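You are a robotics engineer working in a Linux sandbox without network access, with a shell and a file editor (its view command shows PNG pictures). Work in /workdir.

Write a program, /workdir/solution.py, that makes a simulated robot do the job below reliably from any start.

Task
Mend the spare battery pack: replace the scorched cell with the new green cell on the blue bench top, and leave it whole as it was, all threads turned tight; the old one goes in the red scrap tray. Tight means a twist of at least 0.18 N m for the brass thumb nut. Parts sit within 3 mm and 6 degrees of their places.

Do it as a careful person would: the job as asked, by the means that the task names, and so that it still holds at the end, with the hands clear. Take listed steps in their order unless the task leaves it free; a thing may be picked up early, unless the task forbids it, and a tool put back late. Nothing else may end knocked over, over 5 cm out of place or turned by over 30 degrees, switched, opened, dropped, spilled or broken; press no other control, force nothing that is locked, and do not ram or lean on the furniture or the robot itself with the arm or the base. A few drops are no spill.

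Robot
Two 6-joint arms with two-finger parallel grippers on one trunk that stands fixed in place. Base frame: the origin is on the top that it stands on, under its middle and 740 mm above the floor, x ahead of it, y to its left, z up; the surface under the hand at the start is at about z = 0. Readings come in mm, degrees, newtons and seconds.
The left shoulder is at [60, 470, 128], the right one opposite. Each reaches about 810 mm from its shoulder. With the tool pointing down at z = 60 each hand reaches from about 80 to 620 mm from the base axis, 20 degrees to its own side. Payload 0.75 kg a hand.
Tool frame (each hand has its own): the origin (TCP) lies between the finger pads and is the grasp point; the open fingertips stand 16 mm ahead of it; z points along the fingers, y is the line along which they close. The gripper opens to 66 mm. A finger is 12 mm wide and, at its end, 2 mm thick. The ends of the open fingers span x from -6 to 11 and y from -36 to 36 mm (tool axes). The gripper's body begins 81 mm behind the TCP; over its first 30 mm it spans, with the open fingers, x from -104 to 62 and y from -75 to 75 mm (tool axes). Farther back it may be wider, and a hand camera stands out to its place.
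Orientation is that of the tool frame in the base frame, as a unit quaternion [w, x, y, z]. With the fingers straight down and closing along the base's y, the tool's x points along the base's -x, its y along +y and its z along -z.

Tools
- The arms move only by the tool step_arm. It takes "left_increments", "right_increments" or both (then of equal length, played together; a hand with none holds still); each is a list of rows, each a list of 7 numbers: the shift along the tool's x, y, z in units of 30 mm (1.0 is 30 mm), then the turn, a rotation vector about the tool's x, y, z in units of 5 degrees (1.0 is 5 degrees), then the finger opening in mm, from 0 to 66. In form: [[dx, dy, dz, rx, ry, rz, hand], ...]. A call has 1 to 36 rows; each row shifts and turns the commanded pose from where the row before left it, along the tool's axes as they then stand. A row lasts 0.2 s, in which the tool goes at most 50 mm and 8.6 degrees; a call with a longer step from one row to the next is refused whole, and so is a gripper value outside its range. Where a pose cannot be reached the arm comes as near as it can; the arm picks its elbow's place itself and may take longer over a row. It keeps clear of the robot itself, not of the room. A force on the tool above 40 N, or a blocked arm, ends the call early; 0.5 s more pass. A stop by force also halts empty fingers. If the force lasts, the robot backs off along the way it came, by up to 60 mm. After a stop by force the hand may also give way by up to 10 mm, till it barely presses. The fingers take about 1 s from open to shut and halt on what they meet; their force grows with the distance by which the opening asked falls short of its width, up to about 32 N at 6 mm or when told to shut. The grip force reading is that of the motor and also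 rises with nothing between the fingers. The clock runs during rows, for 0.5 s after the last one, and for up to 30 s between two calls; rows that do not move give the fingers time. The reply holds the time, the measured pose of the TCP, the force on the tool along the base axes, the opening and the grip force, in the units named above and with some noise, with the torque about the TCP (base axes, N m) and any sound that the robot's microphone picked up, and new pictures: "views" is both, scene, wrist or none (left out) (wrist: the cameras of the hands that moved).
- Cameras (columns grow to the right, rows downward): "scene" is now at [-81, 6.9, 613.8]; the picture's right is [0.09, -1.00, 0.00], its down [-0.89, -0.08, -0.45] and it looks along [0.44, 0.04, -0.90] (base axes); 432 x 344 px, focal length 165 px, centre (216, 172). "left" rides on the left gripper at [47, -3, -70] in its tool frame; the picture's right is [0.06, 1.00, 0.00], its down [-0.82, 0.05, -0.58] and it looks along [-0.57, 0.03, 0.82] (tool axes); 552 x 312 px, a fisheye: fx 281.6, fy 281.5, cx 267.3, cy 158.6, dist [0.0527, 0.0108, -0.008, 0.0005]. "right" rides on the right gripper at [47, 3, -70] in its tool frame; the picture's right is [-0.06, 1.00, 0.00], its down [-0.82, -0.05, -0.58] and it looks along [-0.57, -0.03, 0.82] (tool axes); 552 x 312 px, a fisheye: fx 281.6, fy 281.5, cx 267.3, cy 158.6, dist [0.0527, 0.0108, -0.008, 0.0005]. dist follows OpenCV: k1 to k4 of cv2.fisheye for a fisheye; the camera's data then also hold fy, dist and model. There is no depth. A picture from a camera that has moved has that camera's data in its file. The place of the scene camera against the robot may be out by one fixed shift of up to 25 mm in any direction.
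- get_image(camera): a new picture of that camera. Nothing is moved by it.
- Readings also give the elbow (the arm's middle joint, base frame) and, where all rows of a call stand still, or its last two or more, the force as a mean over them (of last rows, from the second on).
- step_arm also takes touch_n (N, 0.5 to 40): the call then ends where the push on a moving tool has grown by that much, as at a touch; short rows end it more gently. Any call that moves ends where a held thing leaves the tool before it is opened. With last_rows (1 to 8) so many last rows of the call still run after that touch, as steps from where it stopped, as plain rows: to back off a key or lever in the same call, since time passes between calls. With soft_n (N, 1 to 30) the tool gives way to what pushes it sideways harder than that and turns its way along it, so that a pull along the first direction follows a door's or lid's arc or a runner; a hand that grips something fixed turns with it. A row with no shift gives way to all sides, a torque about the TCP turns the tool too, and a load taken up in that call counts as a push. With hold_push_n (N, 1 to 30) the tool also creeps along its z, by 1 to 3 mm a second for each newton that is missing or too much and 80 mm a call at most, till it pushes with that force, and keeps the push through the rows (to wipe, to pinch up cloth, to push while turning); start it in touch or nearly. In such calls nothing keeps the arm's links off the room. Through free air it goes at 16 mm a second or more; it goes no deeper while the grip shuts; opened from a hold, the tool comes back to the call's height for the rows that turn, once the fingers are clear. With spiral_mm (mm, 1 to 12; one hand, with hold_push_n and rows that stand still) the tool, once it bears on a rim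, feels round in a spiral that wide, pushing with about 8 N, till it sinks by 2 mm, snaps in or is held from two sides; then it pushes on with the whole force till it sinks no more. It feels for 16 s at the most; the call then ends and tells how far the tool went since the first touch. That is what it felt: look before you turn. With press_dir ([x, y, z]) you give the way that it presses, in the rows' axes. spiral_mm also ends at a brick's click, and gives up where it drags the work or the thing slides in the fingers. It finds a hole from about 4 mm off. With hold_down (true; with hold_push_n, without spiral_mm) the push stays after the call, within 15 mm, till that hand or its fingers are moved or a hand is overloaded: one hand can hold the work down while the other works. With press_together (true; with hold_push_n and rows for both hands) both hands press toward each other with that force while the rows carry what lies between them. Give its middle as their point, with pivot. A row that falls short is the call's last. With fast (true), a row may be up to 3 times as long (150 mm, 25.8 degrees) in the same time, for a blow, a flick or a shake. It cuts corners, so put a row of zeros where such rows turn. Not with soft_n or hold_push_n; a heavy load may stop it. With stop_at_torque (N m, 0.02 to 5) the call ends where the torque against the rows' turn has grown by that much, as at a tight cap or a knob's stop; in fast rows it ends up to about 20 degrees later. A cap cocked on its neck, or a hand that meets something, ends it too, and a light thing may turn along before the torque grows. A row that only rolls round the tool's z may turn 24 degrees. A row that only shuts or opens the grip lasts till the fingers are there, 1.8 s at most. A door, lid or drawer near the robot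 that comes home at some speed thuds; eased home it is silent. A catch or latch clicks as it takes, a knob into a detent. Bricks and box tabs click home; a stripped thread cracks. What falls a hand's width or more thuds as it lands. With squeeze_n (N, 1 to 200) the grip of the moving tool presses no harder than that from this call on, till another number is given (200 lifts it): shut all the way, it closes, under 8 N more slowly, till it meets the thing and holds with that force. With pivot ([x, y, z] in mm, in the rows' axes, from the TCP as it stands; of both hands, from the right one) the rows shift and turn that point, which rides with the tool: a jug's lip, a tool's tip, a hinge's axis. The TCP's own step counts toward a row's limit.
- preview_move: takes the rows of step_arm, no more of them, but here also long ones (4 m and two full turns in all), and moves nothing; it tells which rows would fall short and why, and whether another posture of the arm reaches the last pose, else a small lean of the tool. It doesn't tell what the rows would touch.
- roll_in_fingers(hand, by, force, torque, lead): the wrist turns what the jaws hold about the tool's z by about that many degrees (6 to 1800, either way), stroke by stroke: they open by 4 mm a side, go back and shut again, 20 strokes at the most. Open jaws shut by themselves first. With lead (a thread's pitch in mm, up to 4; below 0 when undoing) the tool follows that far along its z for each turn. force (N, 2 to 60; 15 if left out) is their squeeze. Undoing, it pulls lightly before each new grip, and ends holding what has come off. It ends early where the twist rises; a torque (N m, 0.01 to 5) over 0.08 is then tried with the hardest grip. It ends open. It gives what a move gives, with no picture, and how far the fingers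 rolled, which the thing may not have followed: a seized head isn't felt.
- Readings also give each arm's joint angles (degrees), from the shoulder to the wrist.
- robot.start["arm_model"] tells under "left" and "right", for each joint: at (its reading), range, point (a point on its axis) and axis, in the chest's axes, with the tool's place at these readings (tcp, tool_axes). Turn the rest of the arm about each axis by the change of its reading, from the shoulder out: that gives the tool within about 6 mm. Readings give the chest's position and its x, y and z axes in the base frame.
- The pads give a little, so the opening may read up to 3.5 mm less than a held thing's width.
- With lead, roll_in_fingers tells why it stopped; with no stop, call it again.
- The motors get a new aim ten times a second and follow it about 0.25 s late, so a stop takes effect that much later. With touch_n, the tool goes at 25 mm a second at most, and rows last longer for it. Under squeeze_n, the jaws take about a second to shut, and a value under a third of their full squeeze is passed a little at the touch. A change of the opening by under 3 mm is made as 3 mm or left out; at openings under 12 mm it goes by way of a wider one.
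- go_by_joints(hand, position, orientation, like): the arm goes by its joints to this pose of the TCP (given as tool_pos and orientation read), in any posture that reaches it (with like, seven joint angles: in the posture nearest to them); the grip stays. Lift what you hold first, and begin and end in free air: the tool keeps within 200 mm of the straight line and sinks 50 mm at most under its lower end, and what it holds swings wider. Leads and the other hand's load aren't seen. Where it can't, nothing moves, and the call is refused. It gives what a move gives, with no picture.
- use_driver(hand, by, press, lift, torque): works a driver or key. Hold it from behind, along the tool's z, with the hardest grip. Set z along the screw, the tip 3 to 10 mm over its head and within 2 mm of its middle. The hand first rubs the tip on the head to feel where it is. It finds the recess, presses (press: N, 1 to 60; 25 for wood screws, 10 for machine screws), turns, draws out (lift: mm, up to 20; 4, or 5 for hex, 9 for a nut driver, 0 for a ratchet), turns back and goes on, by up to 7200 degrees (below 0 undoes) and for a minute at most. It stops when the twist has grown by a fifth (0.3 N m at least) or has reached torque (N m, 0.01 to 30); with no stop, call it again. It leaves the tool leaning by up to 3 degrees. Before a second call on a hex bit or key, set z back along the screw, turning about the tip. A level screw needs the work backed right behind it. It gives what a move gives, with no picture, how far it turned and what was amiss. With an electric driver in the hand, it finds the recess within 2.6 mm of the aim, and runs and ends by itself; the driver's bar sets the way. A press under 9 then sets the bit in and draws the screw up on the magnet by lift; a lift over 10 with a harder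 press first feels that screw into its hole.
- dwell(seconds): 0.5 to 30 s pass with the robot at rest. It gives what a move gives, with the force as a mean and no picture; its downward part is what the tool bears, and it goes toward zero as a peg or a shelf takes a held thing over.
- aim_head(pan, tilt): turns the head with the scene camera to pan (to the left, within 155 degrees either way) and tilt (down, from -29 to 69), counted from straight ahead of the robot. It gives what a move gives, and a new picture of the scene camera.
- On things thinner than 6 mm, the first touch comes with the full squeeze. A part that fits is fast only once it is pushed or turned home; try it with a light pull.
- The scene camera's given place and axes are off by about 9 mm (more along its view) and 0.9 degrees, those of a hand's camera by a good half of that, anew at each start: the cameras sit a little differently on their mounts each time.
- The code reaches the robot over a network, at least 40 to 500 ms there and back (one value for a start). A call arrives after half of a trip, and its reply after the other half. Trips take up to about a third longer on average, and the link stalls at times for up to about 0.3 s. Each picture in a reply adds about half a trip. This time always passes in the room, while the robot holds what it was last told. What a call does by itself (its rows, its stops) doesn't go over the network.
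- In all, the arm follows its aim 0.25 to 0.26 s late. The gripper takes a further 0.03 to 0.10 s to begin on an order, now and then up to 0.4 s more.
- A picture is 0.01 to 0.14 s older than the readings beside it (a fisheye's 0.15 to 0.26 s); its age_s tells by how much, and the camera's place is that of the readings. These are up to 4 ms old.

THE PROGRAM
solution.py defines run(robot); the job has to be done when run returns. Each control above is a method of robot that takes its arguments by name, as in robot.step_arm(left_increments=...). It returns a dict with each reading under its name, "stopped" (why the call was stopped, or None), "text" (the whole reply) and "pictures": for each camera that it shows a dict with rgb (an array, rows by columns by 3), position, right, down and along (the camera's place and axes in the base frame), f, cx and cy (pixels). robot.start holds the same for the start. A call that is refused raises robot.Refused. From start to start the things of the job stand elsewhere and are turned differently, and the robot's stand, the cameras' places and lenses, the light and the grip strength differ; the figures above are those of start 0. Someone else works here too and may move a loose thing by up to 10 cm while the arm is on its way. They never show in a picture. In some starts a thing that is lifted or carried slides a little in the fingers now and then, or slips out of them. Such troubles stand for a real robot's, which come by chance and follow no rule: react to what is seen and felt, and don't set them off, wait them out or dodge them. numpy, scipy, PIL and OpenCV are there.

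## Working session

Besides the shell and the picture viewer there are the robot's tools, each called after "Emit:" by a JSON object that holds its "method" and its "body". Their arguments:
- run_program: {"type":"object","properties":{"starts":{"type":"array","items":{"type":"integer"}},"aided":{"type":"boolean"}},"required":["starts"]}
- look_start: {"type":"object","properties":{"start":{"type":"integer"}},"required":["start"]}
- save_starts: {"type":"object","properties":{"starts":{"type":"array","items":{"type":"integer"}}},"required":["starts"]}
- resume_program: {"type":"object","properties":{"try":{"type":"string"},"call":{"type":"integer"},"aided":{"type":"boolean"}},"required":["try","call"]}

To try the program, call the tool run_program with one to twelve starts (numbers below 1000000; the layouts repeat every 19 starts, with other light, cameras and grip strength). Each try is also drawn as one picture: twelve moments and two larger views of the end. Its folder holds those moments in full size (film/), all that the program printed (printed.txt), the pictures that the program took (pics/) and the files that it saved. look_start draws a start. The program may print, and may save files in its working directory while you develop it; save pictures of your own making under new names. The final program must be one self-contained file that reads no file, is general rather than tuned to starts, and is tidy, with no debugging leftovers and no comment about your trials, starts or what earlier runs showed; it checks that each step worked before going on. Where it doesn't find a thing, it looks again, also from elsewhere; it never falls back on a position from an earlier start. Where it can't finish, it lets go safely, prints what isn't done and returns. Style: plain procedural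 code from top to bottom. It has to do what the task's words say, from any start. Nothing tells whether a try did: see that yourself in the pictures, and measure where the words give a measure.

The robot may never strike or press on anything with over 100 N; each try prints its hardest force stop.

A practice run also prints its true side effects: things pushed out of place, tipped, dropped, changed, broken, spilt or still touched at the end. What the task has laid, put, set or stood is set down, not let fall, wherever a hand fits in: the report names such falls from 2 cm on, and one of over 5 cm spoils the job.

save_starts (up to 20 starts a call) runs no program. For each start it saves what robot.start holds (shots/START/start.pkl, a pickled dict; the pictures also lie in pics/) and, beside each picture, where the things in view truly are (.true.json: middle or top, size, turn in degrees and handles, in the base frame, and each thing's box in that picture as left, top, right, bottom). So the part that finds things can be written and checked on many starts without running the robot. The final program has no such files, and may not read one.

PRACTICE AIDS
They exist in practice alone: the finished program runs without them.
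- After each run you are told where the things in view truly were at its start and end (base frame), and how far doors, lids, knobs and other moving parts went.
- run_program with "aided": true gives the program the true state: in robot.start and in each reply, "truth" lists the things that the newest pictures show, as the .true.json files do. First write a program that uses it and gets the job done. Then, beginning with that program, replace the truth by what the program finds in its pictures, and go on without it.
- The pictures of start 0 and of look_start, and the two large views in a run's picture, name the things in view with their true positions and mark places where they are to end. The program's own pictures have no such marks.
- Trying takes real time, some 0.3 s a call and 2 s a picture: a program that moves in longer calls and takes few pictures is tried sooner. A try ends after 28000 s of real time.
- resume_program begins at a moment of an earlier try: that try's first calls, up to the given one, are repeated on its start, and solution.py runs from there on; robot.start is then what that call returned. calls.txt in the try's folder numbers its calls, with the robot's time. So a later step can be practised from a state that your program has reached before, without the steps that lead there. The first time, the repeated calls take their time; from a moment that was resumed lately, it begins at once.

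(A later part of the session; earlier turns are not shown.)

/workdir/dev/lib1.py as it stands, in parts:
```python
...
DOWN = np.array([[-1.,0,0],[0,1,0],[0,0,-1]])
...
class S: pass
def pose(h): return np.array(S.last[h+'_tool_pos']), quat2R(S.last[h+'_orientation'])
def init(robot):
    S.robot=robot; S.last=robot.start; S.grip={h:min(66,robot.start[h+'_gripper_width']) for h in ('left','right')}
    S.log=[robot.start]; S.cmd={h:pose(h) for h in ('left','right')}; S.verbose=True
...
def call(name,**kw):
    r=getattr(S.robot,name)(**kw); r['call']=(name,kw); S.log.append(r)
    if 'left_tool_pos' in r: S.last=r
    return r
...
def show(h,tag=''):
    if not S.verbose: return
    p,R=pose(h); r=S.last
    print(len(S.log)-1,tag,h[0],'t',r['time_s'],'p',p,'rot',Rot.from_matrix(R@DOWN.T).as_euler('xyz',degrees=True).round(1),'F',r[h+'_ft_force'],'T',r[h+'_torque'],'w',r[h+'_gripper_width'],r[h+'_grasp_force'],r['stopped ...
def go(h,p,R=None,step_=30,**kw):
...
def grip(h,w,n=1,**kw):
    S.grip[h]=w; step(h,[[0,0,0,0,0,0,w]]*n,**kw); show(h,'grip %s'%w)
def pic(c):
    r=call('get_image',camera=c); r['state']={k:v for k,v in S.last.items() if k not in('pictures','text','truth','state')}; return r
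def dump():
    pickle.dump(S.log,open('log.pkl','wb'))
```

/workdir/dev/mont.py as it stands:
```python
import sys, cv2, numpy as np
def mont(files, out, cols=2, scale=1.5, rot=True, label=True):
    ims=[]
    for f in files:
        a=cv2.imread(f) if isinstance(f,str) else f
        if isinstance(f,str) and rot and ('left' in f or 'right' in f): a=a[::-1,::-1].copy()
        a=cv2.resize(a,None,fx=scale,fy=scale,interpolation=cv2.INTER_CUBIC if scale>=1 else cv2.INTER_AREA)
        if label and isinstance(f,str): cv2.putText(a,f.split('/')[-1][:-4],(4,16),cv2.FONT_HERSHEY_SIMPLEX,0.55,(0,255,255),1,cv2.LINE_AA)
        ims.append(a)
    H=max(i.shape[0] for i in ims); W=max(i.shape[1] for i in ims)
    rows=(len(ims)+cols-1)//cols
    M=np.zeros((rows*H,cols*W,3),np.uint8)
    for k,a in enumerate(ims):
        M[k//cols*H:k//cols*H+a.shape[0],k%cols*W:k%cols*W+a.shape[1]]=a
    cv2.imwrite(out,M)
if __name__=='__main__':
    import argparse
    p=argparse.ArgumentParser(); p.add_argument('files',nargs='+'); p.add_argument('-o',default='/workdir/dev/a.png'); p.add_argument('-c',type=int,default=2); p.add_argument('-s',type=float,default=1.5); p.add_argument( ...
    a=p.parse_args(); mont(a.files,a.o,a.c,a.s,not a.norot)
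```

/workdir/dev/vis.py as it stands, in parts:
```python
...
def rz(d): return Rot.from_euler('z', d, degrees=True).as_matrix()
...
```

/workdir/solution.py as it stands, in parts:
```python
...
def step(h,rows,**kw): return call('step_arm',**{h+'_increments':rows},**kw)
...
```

View /workdir/dev/a.png

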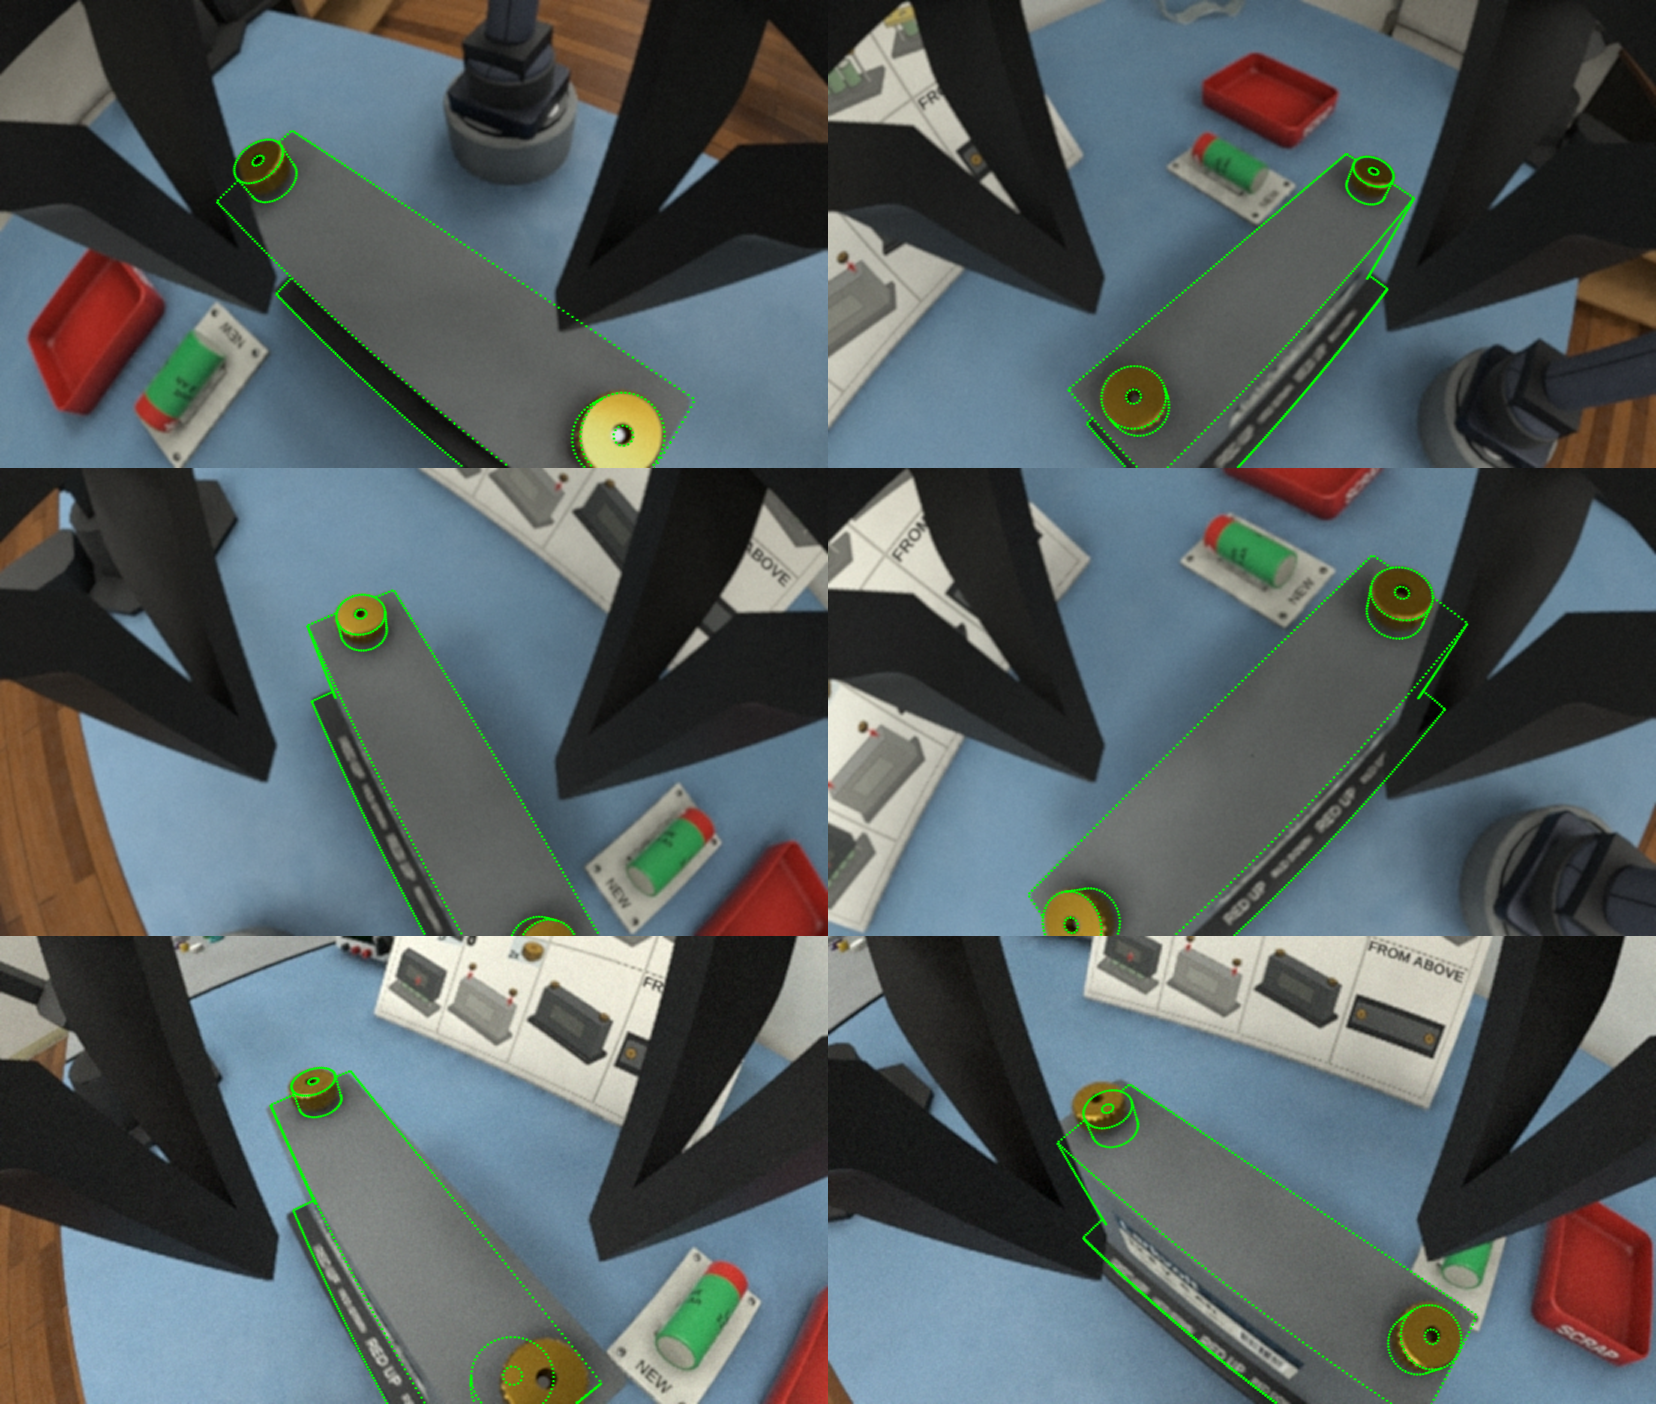

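```bash
cd /workdir/dev; cat > kin.py <<'EOF'
from vis import *
def rv(v): return Rot.from_rotvec(np.radians(v)).as_matrix()
def quat2R(q): return Rot.from_quat([q[1],q[2],q[3],q[0]]).as_matrix()
J6=[0,1,3,4,5,6]
def fk(m,q,axes=False):
    """q: six joint angles"""
    R=np.eye(3); t=np.zeros(3); A=[];Pp=[]
    for k,j in enumerate(J6):
        a=np.array(m['axis'][j]); a=a/np.linalg.norm(a); p=np.array(m['point'][j])+[0,0,128]
        A.append(R@a); Pp.append(R@p+t)
        Rj=rv(a*(q[k]-m['at'][j])); t=t+R@(p-Rj@p); R=R@Rj
    Rt=np.array(m['tool_axes']).T; u,_,v=np.linalg.svd(Rt)
    out=R@(np.array(m['tcp'])+[0,0,128])+t, R@u@v
    return out+(np.array(A),np.array(Pp)) if axes else out
def q6(st,h): return np.array(st[h+'_joint angles'])[J6]
EOF
cat > t3.py <<'EOF'
from edge import *
from kin import *
from scipy.optimize import least_squares
D=pickle.load(open('cal.pkl','rb'))
for (st,h),V in D.items():
    m=pickle.load(open(f'../shots/{st}/start.pkl','rb'))['arm_model'][h]
    V=[v for v in V if v['info']['frac']>0.62]
    if len(V)<5: continue
    e=[fk(m,q6(v['state'],h))[0]-v['state'][h+'_tool_pos'] for v in V]
    print(st,h,len(V),'fk err',np.mean(e,0),np.std(e,0))
    def pred(x,v):
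        q=q6(v['state'],h); p0,R0,A,Pp=fk(m,q,True)
        # gravity torque proxies
        g=np.array([0,0,-1.]); com=[(Pp[1]+Pp[2])/2,(Pp[2]+Pp[4])/2,p0-110*R0[:,2]]; ms=[0.8,0.7,0.9]
        tau=np.array([0]+[sum(ms[i]*9.81*np.cross(com[i]-Pp[k],g)@A[k] for i in range(3) if i>=(0,0,1,1,2,2)[k])/1000 for k in range(1,6)])
        v['tau']=tau
        dq=x[:6]+x[6:12]*tau
        p1,R1=fk(m,q+dq); dR=R1@R0.T
        c=p1+dR@(v['cr']-p0); R=dR@v['Rr']
        c=c+R1@x[12:15]; R=R@rv(x[15:18])
        Ro=rz(x[20]); c=v['co']+Ro@(c-v['co'])+[x[18],x[19],0]; R=Ro@R
        return c,R
    def res(x,flex):
        out=[]
        for v in V:
            c,R=pred(x,v); Ro=v['Ro']
            d=np.r_[Ro.T@(c-v['c']),Ro.T@Rot.from_matrix(R@v['R'].T).as_rotvec(degrees=True)]
            out.append(np.linalg.cholesky(np.linalg.inv(v['info']['cov']*2+np.diag([.04,.04,.04,.002,.002,.002]))).T@d)
        return np.r_[np.concatenate(out),x[:6]/3,x[6:12]/flex,x[12:15]/5,x[15:18]/0.6,x[18:21]/0.3]
    for flex in (1e-3,1):
        s=least_squares(res,np.zeros(21),args=(flex,),loss='soft_l1'); x=s.x
        print('  off',x[:6],'flex',x[6:12],'cam',x[12:18],'cost %.0f'%s.cost)
        E=[]
        for v in V:
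            c,R=pred(x,v); P=v['co']+[0,0,100]
            E.append(np.r_[(v['R']@R.T@(P-c)+v['c'])-P,Rot.from_matrix(v['R']@R.T).as_rotvec(degrees=True)])
        print('    resid at pack',np.std(E,0))
EOF
time python3 t3.py | sed 's/  */ /g'
```

```text
0 left 24 fk err [-0.08 0.03 -0.06] [0.16 0.18 0.23]
 off [-0.98 -0.4 0.1 1.34 0.56 2.84] flex [-0. -0. 0. -0. 0. 0.] cam [-4.73 -3.12 -1.25 0.31 0.16 0.03] cost 110
 resid at pack [0.29 0.81 1.35 0.57 0.6 0.16]
 off [-1. -0.41 -0.92 1.36 0.7 2.88] flex [-0. 0. 0.23 0.15 0.22 0.01] cam [-4.87 -3.25 -0.24 0.34 0.17 0.04] cost 108
 resid at pack [0.29 0.79 1.37 0.57 0.58 0.16]
16 left 6 fk err [-0.12 -0.03 0.15] [0.19 0.16 0.18]
 off [ 0.38 -1.04 2.3 0.71 -3.17 5.45] flex [-0. 0. -0. 0. 0. -0.] cam [-0.51 0.07 -1.72 0.15 0.55 0.14] cost 151
 resid at pack [1.36 5.08 4.4 0.95 1.3 0.29]
 off [ 0.24 -5.56 -1.4 0.46 -1.49 6.64] flex [ 0. 0.7 0.81 3.53 7.28 -0. ] cam [ 0.42 -3.46 7.59 0.18 0.66 0.23] cost 129
 resid at pack [1.58 4.01 5.31 1.13 0.98 0.28]
4 left 27 fk err [-0.03 0.01 -0.04] [0.2 0.16 0.28]
 off [-1. -0.13 -0. 1.75 0.67 -1.36] flex [-0. 0. -0. 0. -0. -0.] cam [-4.11 -1.05 -1.2 0.12 0.09 0.16] cost 103
 resid at pack [0.49 0.6 0.71 0.42 0.39 0.09]
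 off [-1.01 -0.17 0.83 1.76 0.77 -1.36] flex [-0. -0.01 -0.24 0.46 0.38 -0. ] cam [-4.08 -1.12 -0.26 0.14 0.11 0.15] cost 100
 resid at pack [0.48 0.63 0.71 0.42 0.39 0.09]
real	1m55.519s
user	1m49.705s
sys	0m0.377s
```

```bash
cd /workdir; cat dev/lib1.py > dev/lib2.py; cat >> dev/lib2.py <<'EOF'
def rv(v): return Rot.from_rotvec(np.radians(v)).as_matrix()
J6=[0,1,3,4,5,6]
def fk(m,q,axes=False):
    R=np.eye(3); t=np.zeros(3); A=[];Pp=[]
    for k,j in enumerate(J6):
        a=np.array(m['axis'][j]); a=a/np.linalg.norm(a); p=np.array(m['point'][j])+[0,0,128]
        A.append(R@a); Pp.append(R@p+t)
        Rj=rv(a*(q[k]-m['at'][j])); t=t+R@(p-Rj@p); R=R@Rj
    Rt=np.array(m['tool_axes']).T; u,_,v=np.linalg.svd(Rt)
    out=R@(np.array(m['tcp'])+[0,0,128])+t, R@u@v
    return out+(np.array(A),np.array(Pp)) if axes else out
def q6(h): return np.array(S.last[h+'_joint angles'])[J6]
def ik(m,p,R,q):
    q=q.copy()
    for i in range(60):
        p0,R0,A,Pp=fk(m,q,True)
        e=np.r_[p-p0,200*Rot.from_matrix(R@R0.T).as_rotvec()]
        if np.linalg.norm(e)<0.01: break
        J=np.vstack([np.cross(A,p0-Pp).T,200*A.T])
        d=np.degrees(np.linalg.solve(J.T@J+np.eye(6)*10,J.T@e)); q+=d*min(1,15/np.abs(d).max())
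    return q
OFF={'left':np.array([-0.98,-0.4,0.1,1.34,0.56,2.84]),'right':np.array([0,0,0,0,0,4.])}
MODEL=pickle.load(open('/workdir/shots/0/start.pkl','rb'))['arm_model'] if False else None
def toread(h,p,R):
    m=S.model[h]; q=ik(m,np.array(p,float),R,q6(h)); return fk(m,q-OFF[h])
def goT(h,p,R,settle=0,**kw):
    pr,Rr=toread(h,p,R); go(h,pr,Rr,**kw)
    for i in range(settle):
        p1,R1=pose(h); pc,Rc=S.cmd[h]
        if np.linalg.norm(p1-pr)<0.7: break
        go(h,pc+0.8*(pr-p1),Rot.from_rotvec(0.8*Rot.from_matrix(Rr@R1.T).as_rotvec()).as_matrix()@Rc)
    print('   true',fk(S.model[h],q6(h)+OFF[h])[0],'want',np.array(p))
def extra(r):
    return [l for l in r['text'].split('\n') if not l.startswith(('left_','right_','chest','time_s'))]
def short(r):
    return [(t['name'][-10:],t.get('centre'),t.get('size'),t.get('yaw'),t.get('tilt'),t.get('foot_top_z')) for t in r.get('truth',[]) if not any(k in t['name'] for k in('leaflet','meter','goggles','scrap'))]
EOF
python3 - <<'EOF' >> dev/lib2.py
import pickle
print('MODEL0=',pickle.load(open('/workdir/shots/0/start.pkl','rb'))['arm_model'])
EOF
cat dev/lib2.py > solution.py; cat >> solution.py <<'EOF'
def run(robot):
    init(robot); S.model=MODEL0
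    h='left'
    go('right',[200,-330,260],rz(60)@DOWN)
    R=rz(-60)@DOWN
    n1=np.array([183,144,0.])
    goT(h,n1+[0,0,200],R); grip(h,46)
    goT(h,n1+[0,0,160],R,3); pic(h)
    goT(h,n1+[0,0,135],R,3,step_=10); pic(h)
    r=call('roll_in_fingers',hand=h,by=-720,force=20,lead=-1.0); print(extra(r)); show(h); print(short(pic(h)))
    r=call('roll_in_fingers',hand=h,by=-720,force=20,lead=-1.0); print(extra(r)); show(h); print(short(pic(h)))
    dump()
EOF
```

```text
(no output)
```

Emit:
{"method": "run_program", "body": {"starts": [0], "aided": true}}

```text
start 0: the program ran to its end; ended at 158 s after 17 calls; force stops 0; side effects: none; picture: runs/006_start0/film.png
truly, at the start (base frame, mm): battery pack base middle [175.0, 52.0, 63.0], turned -95.0 degrees; green cell middle [302.0, -79.0, 22.0], turned -90.0 degrees; battery pack hood middle [175.0, 52.0, 65.0], turned -95.0 degrees; brass thumb nut middle [183.0, 144.0, 124.0], turned -95.0 degrees; brass thumb nut middle [166.0, -39.0, 124.0], turned -95.0 degrees; scrap top [340.0, -205.0, 4.0], turned -90.0 degrees; battery leaflet middle [499.0, 217.0, 133.0], turned -82.0 degrees; red scrap tray middle [340.0, -205.0, 16.0], turned -90.0 degrees; bench meter range knob middle [474.0, 529.0, 50.0], turned to 0.0 degrees (shut 0.0, open 180.0)
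truly, at the end (base frame, mm): battery pack base middle [175.0, 52.0, 63.0], turned -95.0 degrees; green cell middle [302.0, -79.0, 22.0], turned -90.0 degrees; battery pack hood middle [175.0, 52.0, 65.0], turned -95.0 degrees; brass thumb nut middle [183.0, 144.0, 127.0], turned 30.0 degrees; brass thumb nut middle [166.0, -39.0, 124.0], turned -95.0 degrees; scrap top [340.0, -205.0, 4.0], turned -90.0 degrees; red scrap tray middle [340.0, -205.0, 16.0], turned -90.0 degrees; battery leaflet middle [499.0, 217.0, 133.0], turned -82.0 degrees; safety goggles middle [610.0, -370.0, 37.0], turned -115.0 degrees
truly, parts that move: bench meter range knob turns from 0 (shut) to 180 (open) degrees: 0 at the start, 0 to 0 on the way, 0 at the end
83. 144. 200.]
3 grip 46 l t 6.2 p [185.5 139.6 197.6] rot [  1.8  -0.1 -63.9] F [0.7, -3.2, 1.7] T [0.04, 0.05, -0.01] w 45.9 0.1 
4 go [182.6 141.  158.1] l t 7.2 p [184.1 139.3 163.7] rot [  1.7  -0.8 -64. ] F [-0.3, 0.0, 2.1] T [0.07, 0.01, -0.04] w 45.9 0.0 
5 go [181.3 142.3 153.6] l t 8.0 p [182.8 140.  158.2] rot [  1.4  -0.5 -64. ] F [-0.2, -0.7, 2.3] T [0.08, -0.03, 0.01] w 45.9 0.1 
6 go [181.1 143.1 153.6] l t 8.8 p [182.3 141.2 155.7] rot [  1.4  -0.2 -64.1] F [0.7, -1.4, 1.8] T [0.07, 0.0, -0.01] w 45.9 0.0 
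7 go [181.4 142.9 155.5] l t 9.6 p [182.3 141.3 155.6] rot [  1.5  -0.2 -64.2] F [0.5, 0.8, -0.6] T [-0.08, -0.09, 0.04] w 45.9 0.0 
   true [182.81 144.33 157.62] want [183. 144. 160.]
9 go [182.4 141.1 133.1] l t 10.9 p [184.7 139.9 137.7] rot [  1.6  -0.8 -64. ] F [0.0, -1.3, 2.3] T [0.08, 0.1, 0.03] w 45.9 0.1 
10 go [180.6 142.  129.4] l t 11.8 p [182.2 140.8 131.4] rot [  1.3  -0.4 -64.6] F [0.1, -1.1, 1.5] T [0.13, 0.02, 0.0] w 45.9 0.0 
11 go [180.8 142.2 130.8] l t 12.5 p [182.  141.3 130.5] rot [  1.3  -0.3 -64.3] F [0.2, 0.0, 0.5] T [-0.12, -0.04, -0.03] w 45.9 0.1 
12 go [181.1 142.  132.9] l t 13.3 p [181.4 142.4 130.7] rot [  1.4  -0.1 -64.3] F [-1.0, 0.7, -0.9] T [-0.13, -0.05, -0.02] w 45.9 0.1 
   true [182.06 145.35 132.71] want [183. 144. 135.]
['head pan, tilt: [5.0, 63.6]', 'fingers rolled: -500.0', 'strokes: 4']
14  l t 80.4 p [183.5 143.7 135.6] rot [-0.2 -0.6 74. ] F [1.5, -0.6, 0.0] T [0.09, 0.07, -0.04] w 65.9 0.0 
[(' pack base', [175.0, 52.0, 63.0], [240.0, 92.0, 126.0], -95.0, 0, [0.0, 126.0]), ('green cell', [302.0, -79.0, 22.0], [32.0, 32.0, 70.0], -90.0, 90, [5.0, 39.0]), (' pack hood', [175.0, 52.0, 65.0], [221.0, 55.0, 102.0], -95.0, 0, [14.0, 116.0]), (' thumb nut', [183.0, 144.0, 125.0], [26.0, 26.0, 16.0], 33.0, 0, [117.0, 133.0]), (' thumb nut', [166.0, -39.0, 124.0], [26.0, 26.0, 16.0], -95.0, 0, [116.0, 132.0])]
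['head pan, tilt: [5.0, 63.6]', 'fingers rolled: -720.0', 'strokes: 5']
16  l t 157.8 p [183.7 143.2 135.4] rot [ 0.9 -1.1 71.8] F [0.4, -1.2, 1.2] T [0.1, 0.1, 0.02] w 65.9 0.1 
[(' pack base', [175.0, 52.0, 63.0], [240.0, 92.0, 126.0], -95.0, 0, [0.0, 126.0]), ('green cell', [302.0, -79.0, 22.0], [32.0, 32.0, 70.0], -90.0, 90, [5.0, 39.0]), (' pack hood', [175.0, 52.0, 65.0], [221.0, 55.0, 102.0], -95.0, 0, [14.0, 116.0]), (' thumb nut', [183.0, 144.0, 127.0], [26.0, 26.0, 16.0], 30.0, 0, [119.0, 135.0]), (' thumb nut', [166.0, -39.0, 124.0], [26.0, 26.0, 16.0], -95.0, 0, [116.0, 132.0])]
```

```bash
cd /workdir; cat runs/006*/printed.txt | sed 's/  */ /g' | head -20;  python3 dev/mont.py $(ls runs/006*/pics/*.png | tail -n +4) -c 2 -s 1.2
```

```text
1 go [ 200. -330. 260.] r t 2.6 p [ 200.3 -328.1 260.1] rot [-0.1 -0.9 60. ] F [2.1, 1.9, 2.2] T [0.1, -0.12, -0.01] w 65.9 0.0 
2 go [182.7 140.8 198.1] l t 5.3 p [185.9 139.9 198.1] rot [ 1.7 -0.1 -63.5] F [1.0, -1.9, 1.0] T [0.01, 0.02, -0.04] w 65.9 0.0 
 true [186.33 142.94 200.17] want [183. 144. 200.]
3 grip 46 l t 6.2 p [185.5 139.6 197.6] rot [ 1.8 -0.1 -63.9] F [0.7, -3.2, 1.7] T [0.04, 0.05, -0.01] w 45.9 0.1 
4 go [182.6 141. 158.1] l t 7.2 p [184.1 139.3 163.7] rot [ 1.7 -0.8 -64. ] F [-0.3, 0.0, 2.1] T [0.07, 0.01, -0.04] w 45.9 0.0 
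5 go [181.3 142.3 153.6] l t 8.0 p [182.8 140. 158.2] rot [ 1.4 -0.5 -64. ] F [-0.2, -0.7, 2.3] T [0.08, -0.03, 0.01] w 45.9 0.1 
6 go [181.1 143.1 153.6] l t 8.8 p [182.3 141.2 155.7] rot [ 1.4 -0.2 -64.1] F [0.7, -1.4, 1.8] T [0.07, 0.0, -0.01] w 45.9 0.0 
7 go [181.4 142.9 155.5] l t 9.6 p [182.3 141.3 155.6] rot [ 1.5 -0.2 -64.2] F [0.5, 0.8, -0.6] T [-0.08, -0.09, 0.04] w 45.9 0.0 
 true [182.81 144.33 157.62] want [183. 144. 160.]
9 go [182.4 141.1 133.1] l t 10.9 p [184.7 139.9 137.7] rot [ 1.6 -0.8 -64. ] F [0.0, -1.3, 2.3] T [0.08, 0.1, 0.03] w 45.9 0.1 
10 go [180.6 142. 129.4] l t 11.8 p [182.2 140.8 131.4] rot [ 1.3 -0.4 -64.6] F [0.1, -1.1, 1.5] T [0.13, 0.02, 0.0] w 45.9 0.0 
11 go [180.8 142.2 130.8] l t 12.5 p [182. 141.3 130.5] rot [ 1.3 -0.3 -64.3] F [0.2, 0.0, 0.5] T [-0.12, -0.04, -0.03] w 45.9 0.1 
12 go [181.1 142. 132.9] l t 13.3 p [181.4 142.4 130.7] rot [ 1.4 -0.1 -64.3] F [-1.0, 0.7, -0.9] T [-0.13, -0.05, -0.02] w 45.9 0.1 
 true [182.06 145.35 132.71] want [183. 144. 135.]
['head pan, tilt: [5.0, 63.6]', 'fingers rolled: -500.0', 'strokes: 4']
14 l t 80.4 p [183.5 143.7 135.6] rot [-0.2 -0.6 74. ] F [1.5, -0.6, 0.0] T [0.09, 0.07, -0.04] w 65.9 0.0 
[(' pack base', [175.0, 52.0, 63.0], [240.0, 92.0, 126.0], -95.0, 0, [0.0, 126.0]), ('green cell', [302.0, -79.0, 22.0], [32.0, 32.0, 70.0], -90.0, 90, [5.0, 39.0]), (' pack hood', [175.0, 52.0, 65.0], [221.0, 55.0, 102.0], -95.0, 0, [14.0, 116.0]), (' thumb nut', [183.0, 144.0, 125.0], [26.0, 26.0, 16.0], 33.0, 0, [117.0, 133.0]), (' thumb nut', [166.0, -39.0, 124.0], [26.0, 26.0, 16.0], -95.0, 0, [116.0, 132.0])]
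['head pan, tilt: [5.0, 63.6]', 'fingers rolled: -720.0', 'strokes: 5']
16 l t 157.8 p [183.7 143.2 135.4] rot [ 0.9 -1.1 71.8] F [0.4, -1.2, 1.2] T [0.1, 0.1, 0.02] w 65.9 0.1 
[(' pack base', [175.0, 52.0, 63.0], [240.0, 92.0, 126.0], -95.0, 0, [0.0, 126.0]), ('green cell', [302.0, -79.0, 22.0], [32.0, 32.0, 70.0], -90.0, 90, [5.0, 39.0]), (' pack hood', [175.0, 52.0, 65.0], [221.0, 55.0, 102.0], -95.0, 0, [14.0, 116.0]), (' thumb nut', [183.0, 144.0, 127.0], [26.0, 26.0, 16.0], 30.0, 0, [119.0, 135.0]), (' thumb nut', [166.0, -39.0, 124.0], [26.0, 26.0, 16.0], -95.0, 0, [116.0, 132.0])]
```

View /workdir/dev/a.png

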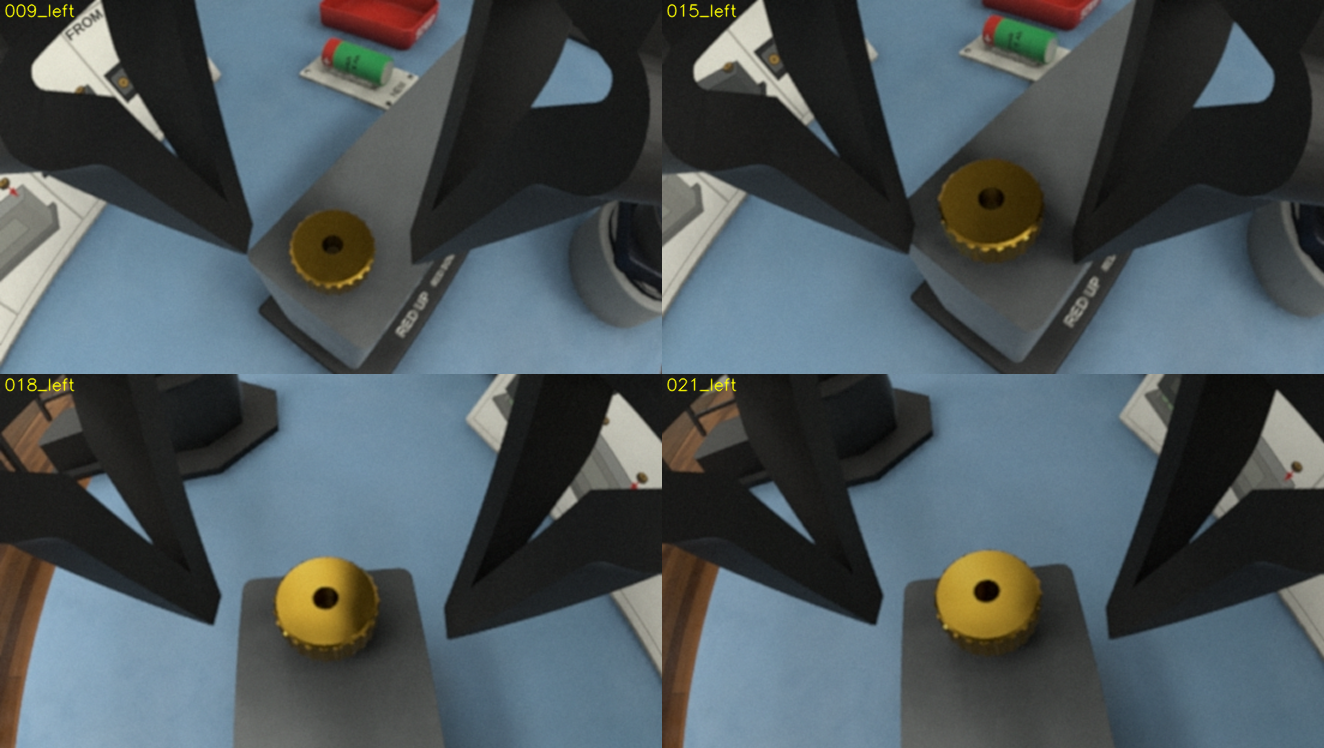

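```bash
cd /workdir; tail -3 runs/006*/calls.txt; cat dev/lib2.py > solution.py; cat >> solution.py <<'EOF'
import time
def run(robot):
    h='left'
    print(robot.start.keys())
    robot.start.update(robot.step_arm(left_increments=[[0,0,0,0,0,0,66]]))
    init(robot); S.model=MODEL0
    for i in range(6):
        t=time.time()
        r=call('roll_in_fingers',hand=h,by=-1800,force=20,lead=-1.0); print(extra(r),time.time()-t); show(h); print(short(pic(h))[3:])
        if r[h+'_gripper_width']<30: break
    dump()
EOF
```

```text
15 80.5 s get_image
16 157.8 s roll_in_fingers
17 157.9 s get_image
```

Emit:
{"method": "resume_program", "body": {"try": "006_start0", "call": 16, "aided": true}}

```text
start 0: the program ran to its end; ended at 359 s after 7 calls; force stops 0; side effects: bp nut1 is still touched; picture: runs/007_start0/film.png
truly, at the start (base frame, mm): battery pack base middle [175.0, 52.0, 63.0], turned -95.0 degrees; green cell middle [302.0, -79.0, 22.0], turned -90.0 degrees; battery pack hood middle [175.0, 52.0, 65.0], turned -95.0 degrees; brass thumb nut middle [183.0, 144.0, 124.0], turned -95.0 degrees; brass thumb nut middle [166.0, -39.0, 124.0], turned -95.0 degrees; scrap top [340.0, -205.0, 4.0], turned -90.0 degrees; battery leaflet middle [499.0, 217.0, 133.0], turned -82.0 degrees; red scrap tray middle [340.0, -205.0, 16.0], turned -90.0 degrees; bench meter range knob middle [474.0, 529.0, 50.0], turned to 0.0 degrees (shut 0.0, open 180.0)
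truly, at the end (base frame, mm): battery pack base middle [179.0, 50.0, 63.0], turned -98.0 degrees; green cell middle [302.0, -79.0, 22.0], turned -90.0 degrees; battery pack hood middle [179.0, 50.0, 65.0], turned -98.0 degrees; brass thumb nut middle [191.0, 141.0, 130.0], turned -152.0 degrees; brass thumb nut middle [166.0, -41.0, 124.0], turned -98.0 degrees; scrap top [340.0, -205.0, 4.0], turned -90.0 degrees; red scrap tray middle [340.0, -205.0, 16.0], turned -90.0 degrees; battery leaflet middle [499.0, 217.0, 133.0], turned -82.0 degrees; safety goggles middle [610.0, -370.0, 37.0], turned -115.0 degrees
truly, parts that move: bench meter range knob turns from 0 (shut) to 180 (open) degrees: 0 at the start, 0 to 0 on the way, 0 at the end
dict_keys(['stopped', 'text', 'time_s', 'left_tool_pos', 'left_orientation', 'left_ft_force', 'left_mean force', 'left_torque', 'left_gripper_width', 'left_grasp_force', 'left_joint angles', 'left_elbow', 'right_tool_pos', 'right_orientation', 'right_ft_force', 'right_mean force', 'right_torque', 'right_gripper_width', 'right_grasp_force', 'right_joint angles', 'right_elbow', 'chest position', 'chest axes', 'head pan, tilt', 'fingers rolled', 'strokes', 'truth', 'pictures', 'arm_model'])
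['head pan, tilt: [5.0, 63.6]', 'fingers rolled: -550.0', 'strokes: 4'] 122.12367463111877
1  l t 229.4 p [183.9 143.6 135.2] rot [ 1.5 -1.7 79.7] F [-0.6, 0.3, 0.4] T [0.11, 0.08, 0.01] w 65.9 0.1 
[(' thumb nut', [183.0, 144.0, 129.0], [26.0, 26.0, 16.0], -142.0, 0, [121.0, 137.0]), (' thumb nut', [166.0, -39.0, 124.0], [26.0, 26.0, 16.0], -95.0, 0, [116.0, 132.0])]
['head pan, tilt: [5.0, 63.6]', 'fingers rolled: -720.0', 'strokes: 5'] 110.24828743934631
3  l t 309.3 p [181.5 140.7 137.1] rot [ 2.1 -1.8 77.1] F [-0.5, -1.8, 1.2] T [0.13, 0.01, -0.01] w 65.9 0.1 
[(' thumb nut', [183.0, 144.0, 130.0], [26.0, 26.0, 16.0], -143.0, 0, [122.0, 138.0]), (' thumb nut', [166.0, -39.0, 124.0], [26.0, 26.0, 16.0], -95.0, 0, [116.0, 132.0])]
['head pan, tilt: [5.0, 63.6]', 'fingers rolled: -64.0', 'strokes: 3', 'stopped: the grip shut on nothing'] 74.02225708961487
5  l t 358.9 p [171.2 142.2 136.9] rot [  2.7   2.9 -15.8] F [0.2, 0.1, 0.9] T [0.0, -0.04, -0.01] w 0.0 22.8 the grip shut on nothing
[(' thumb nut', [191.0, 141.0, 130.0], [26.0, 26.0, 16.0], -152.0, 0, [122.0, 138.0]), (' thumb nut', [166.0, -41.0, 124.0], [26.0, 26.0, 16.0], -98.0, 0, [116.0, 132.0])]
```

```bash
cd /workdir; ls runs
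```

```text
002_start1
003_start7
004_start7
005_start0
005_start16
005_start4
006_start0
007_start0
```

```bash
cd /workdir/dev; cat > t4.py <<'EOF'
import sys; sys.path.insert(0,'.')
from lib2 import *
import matplotlib
EOF
python3 -c "import matplotlib" ; cat > t4.py <<'EOF'
from lib2 import *
def qread(m,r,h):
    return ik(m,np.array(r[h+'_tool_pos']),quat2R(r[h+'_orientation']),np.array(r[h+'_joint angles'])[J6])
m=pickle.load(open('../shots/7/start.pkl','rb'))['arm_model']['left']
L=pickle.load(open('../runs/004_start7/log.pkl','rb'))
prev=None
for r in L[18:]:
    if 'cmd' not in r: continue
    q=np.array(r['left_joint angles'])[J6]; qc=ik(m,*r['cmd'],q)
    if prev is not None: print((qc-prev).round(1),(q-qc).round(2))
    prev=qc
for st in (0,4,16):
  L=pickle.load(open(f'../runs/005_start{st}/log.pkl','rb'))
  for h in ('left','right'):
    m=L[0]['arm_model'][h]; prev=None; A=[]
    for r in L[1:]:
        if 'cmd' in r and r['cmd'][0]==h and np.abs(r['call'][1][h+'_increments'][0][:6]).sum()==0:
            q=np.array(r[h+'_joint angles'])[J6]; qc=ik(m,*r['cmd'][1:],q)
            if prev is not None: A.append(np.r_[qc-prev,q-qc])
            prev=qc
    A=np.array(A)
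    if len(A)>3: print(st,h,'pos',np.array([np.median(A[A[:,j]>1.5,6+j]) for j in range(6)]),'neg',np.array([np.median(A[A[:,j]<-1.5,6+j]) for j in range(6)]))
EOF
python3 t4.py 2>/dev/null | sed 's/  */ /g'
```

```text
[-0. 0. -0.2 0. 0.2 0. ] [-0.12 0.58 -0.09 -0.14 -0.01 0.03]
[-0. 0. -0.2 0. 0.2 0. ] [-0.12 0.57 0.11 -0.14 -0.1 0.03]
[ 0. 0. -0.2 0. 0.2 0. ] [-0.02 0.55 0.31 -0.14 -0.09 0.13]
[ 0. 0. -0.2 0. 0.2 0. ] [-0.02 0.54 0.42 -0.14 -0.08 0.13]
[-0. 0. -0.2 0. 0.2 0. ] [-0.02 0.53 0.52 -0.14 -0.18 0.13]
[ 0. 0. -0.2 0. 0.2 0. ] [-0.02 0.51 0.33 -0.14 0.03 0.13]
[ 0. 0. -0.2 0. 0.2 0. ] [-0.02 0.5 0.34 -0.14 0.04 0.13]
[-0. 0. -0.2 0. 0.2 0. ] [-0.02 0.48 0.45 -0.14 -0.15 0.12]
[ 0. -0. 0.2 -0. -0.2 -0. ] [-0.02 0.5 0.24 -0.14 0.04 0.13]
[ 0. -0. 0.2 -0. -0.2 -0. ] [-0.02 0.51 0.03 -0.14 0.23 0.13]
[ 0. -0. 0.2 -0. -0.2 0. ] [-0.02 0.53 -0.18 -0.14 0.32 0.12]
[-0. -0. 0.2 0. -0.2 -0. ] [-0.02 0.44 -0.28 -0.14 0.32 0.13]
[-0. -0. 0.2 0. -0.2 0. ] [-0.02 0.45 -0.49 -0.14 0.41 0.12]
[ 0. -0. 0.2 -0. -0.2 -0. ] [-0.02 0.47 -0.39 -0.14 0.4 0.13]
[-0. -0. 0.2 0. -0.2 0. ] [-0.02 0.48 -0.6 -0.14 0.49 0.12]
[-0. -0. 0.2 -0. -0.2 -0. ] [-0.02 0.49 -0.6 -0.14 0.49 0.13]
[-6.1 3.7 -4.1 -0. 0.4 -6.1] [ 0.14 -0.17 0.46 -0.13 0.09 0.18]
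[ 6.1 -3.7 4.1 0. -0.4 6.1] [-0.22 0.99 -0.3 -0.14 0.28 -0.17]
[-3.5 -6.7 6.8 -0. -0.1 -3.5] [ 0.26 0.85 -0.26 -0.14 0.19 0.31]
[ 3.5 6.7 -6.8 0. 0.1 3.5] [-0.22 -0.21 0.7 -0.24 0.18 -0.07]
[ 0. 0.9 -8.7 0. 7.8 0. ] [-0.12 -0.15 0.53 -0.24 -0.1 0.02]
[-0. -0.9 8.7 -0. -7.8 -0. ] [-0.12 0.79 -0.5 -0.24 0.48 0.03]
[-6.1 3.7 -4.1 -0. 0.4 -6.1] [ 0.24 -0.07 0.46 -0.13 -0.01 0.38]
[ 6.1 -3.7 4.1 0. -0.4 6.1] [-0.12 1.19 -0.5 -0.24 0.28 -0.07]
[-3.5 -6.7 6.8 -0. -0.1 -3.5] [ 0.26 0.75 -0.26 -0.14 0.19 0.41]
[ 3.5 6.7 -6.8 0. 0.1 3.5] [-0.02 -0.21 0.6 -0.24 0.18 0.03]
[ 0. 0.9 -8.7 0. 7.8 0. ] [-0.02 -0.15 0.53 -0.24 -0.1 0.12]
[-0. -0.9 8.7 -0. -7.8 -0. ] [-0.02 0.79 -0.5 -0.24 0.48 0.13]
[-0. -0. 0. 0. 0. -0.] [-0.02 0.69 -0.2 -0.24 0.28 0.13]
0 left pos [-0.07 -0.34 -0.39 -0.46 -0.17 -0.06] neg [ 0.13 0.75 0.56 -0.2 0.07 0.32]
0 right pos [ 0.13 -0.48 -0.14 -0.4 0.03 -0.13] neg [ 0.08 0.99 0.5 -0.28 -0.11 0.32]
4 left pos [-0.02 -0.26 -0.13 -0.4 -0.19 -0.08] neg [ 0.2 0.66 0.39 -0.16 -0.12 0.27]
16 left pos [ 0.15 -0.34 -0.09 -0.46 0.03 0.08] neg [ 0.19 0.65 0.38 -0.31 0.1 0.44]Traceback (most recent call last):
  File "<string>", line 1, in <module>
    import matplotlib
ModuleNotFoundError: No module named 'matplotlib'
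```

```bash
cd /workdir; cat >> dev/lib2.py <<'EOF'
import time
DEAD=np.array([0.15,0.45,0.4,0.1,0.15,0.12])
def qfine(h):
    m=S.model[h]; q0=q6(h); p,R=pose(h); p0,R0,A,Pp=fk(m,q0,True)
    J=np.vstack([np.radians(np.cross(A,p0-Pp).T)/0.08,A.T/0.05,np.eye(6)/0.035])
    e=np.r_[(p-p0)/0.08,Rot.from_matrix(R@R0.T).as_rotvec(degrees=True)/0.05,np.zeros(6)]
    return q0+np.linalg.lstsq(J,e,rcond=None)[0]
def tpose(h): return fk(S.model[h],qfine(h)+OFF[h])
def goP(h,p,R,tol=0.6,n=5,step_=30,**kw):
    m=S.model[h]; p=np.array(p,float)
    if not hasattr(S,'bias'): S.bias={'left':np.zeros(6),'right':np.zeros(6)}
    q=qfine(h); qt=ik(m,p,R,q+OFF[h])-OFF[h]; qc=ik(m,*S.cmd[h],q); v=S.verbose; S.verbose=False
    for i in range(n):
        e=qt-q; need=np.abs(e)>0.04; d=np.sign(e)*need
        qn=np.where(need,qt+S.bias[h]+DEAD*d*(0.5 if i==0 else 1),qc)
        if i>0:
            stuck=need&(d==dl)&(np.abs(q-ql)<0.05); qn=np.where(stuck,qc+e+0.05*d,qn)
        go(h,*fk(m,qn),step_=step_,**kw); ql=q; q=qfine(h); qc=qn; dl=d
        if S.last['stopped']: break
        mv=np.abs(q-ql)>0.08
        S.bias[h]=np.where(mv,qc-q-DEAD*np.sign(q-ql),np.clip(S.bias[h],qc-q-DEAD,qc-q+DEAD))
        pt,Rt=tpose(h)
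        if np.linalg.norm(pt-p)<tol: break
    S.verbose=v; pt,Rt=tpose(h)
    print(len(S.log)-1,'goP',p,'err',pt-p,Rot.from_matrix(Rt@R.T).as_rotvec(degrees=True),'it',i+1,'F',S.last[h+'_ft_force'],S.last['stopped'] or '')
def rel(h,rows,**kw):
    p,R=S.cmd[h]
    for r in rows:
        p=p+R@np.array(r[:3])*30; R=R@rv(np.array(r[3:6])*5)
    step(h,rows,**kw); S.cmd[h]=(p,R); S.grip[h]=rows[-1][6]
    if S.last['stopped']: S.cmd[h]=pose(h)
    return S.last
def roll(a,w,per=23.5):
    n=int(np.ceil(abs(a)/per)); return [[0,0,0,0,0,a/n/5,w]]*n
def still(w,n=1): return [[0,0,0,0,0,0,w]]*n
def dz(d,w,n=1): return [[0,0,d/30/n,0,0,0,w]]*n
EOF
cat dev/lib2.py > solution.py; cat >> solution.py <<'EOF'
def run(robot):
    init(robot); S.model=MODEL0
    h='left'
    go('right',[200,-330,260],rz(60)@DOWN)
    R=rz(-60)@DOWN
    n1=np.array([183,144,0.])
    goP(h,n1+[0,0,200],R,n=1); grip(h,40)
    rel(h,roll(q6(h)[5]+155,40)); R=rz(-60-155-9)@DOWN; print(q6(h))
    R=rz(Rot.from_matrix(tpose(h)[1]@DOWN.T).as_euler('xyz',degrees=True)[2])@DOWN
    goP(h,n1+[0,0,160],R)
    goP(h,n1+[0,0,136],R,step_=10); pic(h)
    rel(h,still(0),squeeze_n=25); show(h,'shut')
    for i in range(8):
        rel(h,roll(-1.0,0)+still(0,2)); show(h,'turn'); print(q6(h))
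    print(short(pic(h))[3:4])
    rel(h,roll(-300,0)+dz(-0.85,0)+still(36)+roll(308,36)); show(h,'stroke')
    for i in range(7):
        t=time.time()
        rel(h,still(0)+roll(-310,0)+dz(-0.85,0)); show(h,'stroke')
        rel(h,still(36)+roll(310,36)); print(tpose(h)[0],q6(h),time.time()-t); print([x[1:] for x in short(pic(h)) if 'nut' in x[0] or 'base' in x[0]][:2])
    dump()
EOF
```

```text
(no output)
```

Emit:
{"method": "run_program", "body": {"starts": [0], "aided": true}}

```text
start 0: the program ran to its end; ended at 89 s after 44 calls; force stops 0; side effects: none; picture: runs/008_start0/film.png
truly, at the start (base frame, mm): battery pack base middle [175.0, 52.0, 63.0], turned -95.0 degrees; green cell middle [302.0, -79.0, 22.0], turned -90.0 degrees; battery pack hood middle [175.0, 52.0, 65.0], turned -95.0 degrees; brass thumb nut middle [183.0, 144.0, 124.0], turned -95.0 degrees; brass thumb nut middle [166.0, -39.0, 124.0], turned -95.0 degrees; scrap top [340.0, -205.0, 4.0], turned -90.0 degrees; battery leaflet middle [499.0, 217.0, 133.0], turned -82.0 degrees; red scrap tray middle [340.0, -205.0, 16.0], turned -90.0 degrees; bench meter range knob middle [474.0, 529.0, 50.0], turned to 0.0 degrees (shut 0.0, open 180.0)
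truly, at the end (base frame, mm): battery pack base middle [175.0, 52.0, 63.0], turned -95.0 degrees; green cell middle [302.0, -79.0, 22.0], turned -90.0 degrees; battery pack hood middle [175.0, 52.0, 65.0], turned -95.0 degrees; brass thumb nut middle [183.0, 144.0, 130.0], turned -164.0 degrees; brass thumb nut middle [166.0, -39.0, 124.0], turned -95.0 degrees; scrap top [340.0, -205.0, 4.0], turned -90.0 degrees; red scrap tray middle [340.0, -205.0, 16.0], turned -90.0 degrees; battery leaflet middle [499.0, 217.0, 133.0], turned -82.0 degrees; safety goggles middle [610.0, -370.0, 37.0], turned -115.0 degrees
truly, parts that move: bench meter range knob turns from 0 (shut) to 180 (open) degrees: 0 at the start, 0 to 0 on the way, 0 at the end
8.5 135.7] rot [ -1.1   0.6 134.6] F [0.7, -1.4, -0.2] T [-0.03, -0.07, -0.03] w 35.9 0.0 
24 stroke l t 36.5 p [182.3 138.9 136. ] rot [-1.2 -0.5 83.8] F [-1.2, 2.3, -1.4] T [-0.09, 0.03, -0.05] w 24.4 24.5 
[183.87 142.37 138.12] [  70.3    1.3  106.2   -1.4   72.3 -154.7] 18.114399671554565
[([175.0, 52.0, 63.0], [240.0, 92.0, 126.0], -95.0, 0, [0.0, 126.0]), ([183.0, 144.0, 126.0], [26.0, 26.0, 16.0], 160.0, 0, [118.0, 134.0])]
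27 stroke l t 44.6 p [182.3 139.3 136.4] rot [-1.2 -0.5 84.3] F [-1.1, 1.8, 0.3] T [-0.01, 0.17, -0.03] w 24.4 22.6 
[182.98 141.52 139.  ] [  70.5    1.3  106.1   -1.5   72.4 -154.5] 16.037567138671875
[([175.0, 52.0, 63.0], [240.0, 92.0, 126.0], -95.0, 0, [0.0, 126.0]), ([183.0, 144.0, 127.0], [26.0, 26.0, 16.0], 104.0, 0, [119.0, 135.0])]
30 stroke l t 52.7 p [182.1 138.3 137.4] rot [-1.3 -0.4 84.1] F [1.4, -1.2, -3.4] T [-0.01, 0.09, -0.04] w 24.4 23.6 
[182.43 142.85 139.5 ] [  70.5    1.3  106.    -1.4   72.9 -154.5] 16.4309504032135
[([175.0, 52.0, 63.0], [240.0, 92.0, 126.0], -95.0, 0, [0.0, 126.0]), ([183.0, 144.0, 127.0], [26.0, 26.0, 16.0], 45.0, 0, [119.0, 135.0])]
33 stroke l t 60.8 p [182.3 140.  138.2] rot [-1.2 -0.8 84.4] F [-0.7, 6.5, -3.6] T [-0.16, 0.16, -0.04] w 24.8 25.1 
[182.99 142.19 140.48] [  70.4    1.3  105.9   -1.4   72.9 -154.5] 15.92326831817627
[([175.0, 52.0, 63.0], [240.0, 92.0, 126.0], -95.0, 0, [0.0, 126.0]), ([183.0, 144.0, 128.0], [26.0, 26.0, 16.0], -8.0, 0, [120.0, 136.0])]
36 stroke l t 68.9 p [182.3 139.4 139. ] rot [-1.1 -0.7 83.5] F [-0.9, 1.0, 0.3] T [0.04, -0.01, -0.04] w 25.2 23.6 
[183.14 141.98 141.28] [  70.5    1.2  105.8   -1.4   72.9 -154.8] 12.443300247192383
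[([175.0, 52.0, 63.0], [240.0, 92.0, 126.0], -95.0, 0, [0.0, 126.0]), ([183.0, 144.0, 129.0], [26.0, 26.0, 16.0], -59.0, 0, [121.0, 137.0])]
39 stroke l t 76.9 p [182.3 139.2 139.7] rot [-1.1 -0.5 83.8] F [-0.8, -0.8, 0.1] T [-0.1, 0.01, -0.02] w 24.4 23.7 
[183.35 141.75 142.  ] [  70.4    1.2  105.7   -1.4   73.  -154.8] 15.291595935821533
[([175.0, 52.0, 63.0], [240.0, 92.0, 126.0], -95.0, 0, [0.0, 126.0]), ([183.0, 144.0, 130.0], [26.0, 26.0, 16.0], -111.0, 0, [122.0, 138.0])]
42 stroke l t 85.0 p [182.3 139.1 140.5] rot [-1.2 -0.6 83.8] F [0.9, -1.0, -0.1] T [0.02, -0.07, -0.04] w 24.4 24.6 
[183.28 142.03 142.44] [  70.4    1.1  105.6   -1.5   73.2 -154.7] 14.130789995193481
[([175.0, 52.0, 63.0], [240.0, 92.0, 126.0], -95.0, 0, [0.0, 126.0]), ([183.0, 144.0, 130.0], [26.0, 26.0, 16.0], -164.0, 0, [122.0, 138.0])]
```

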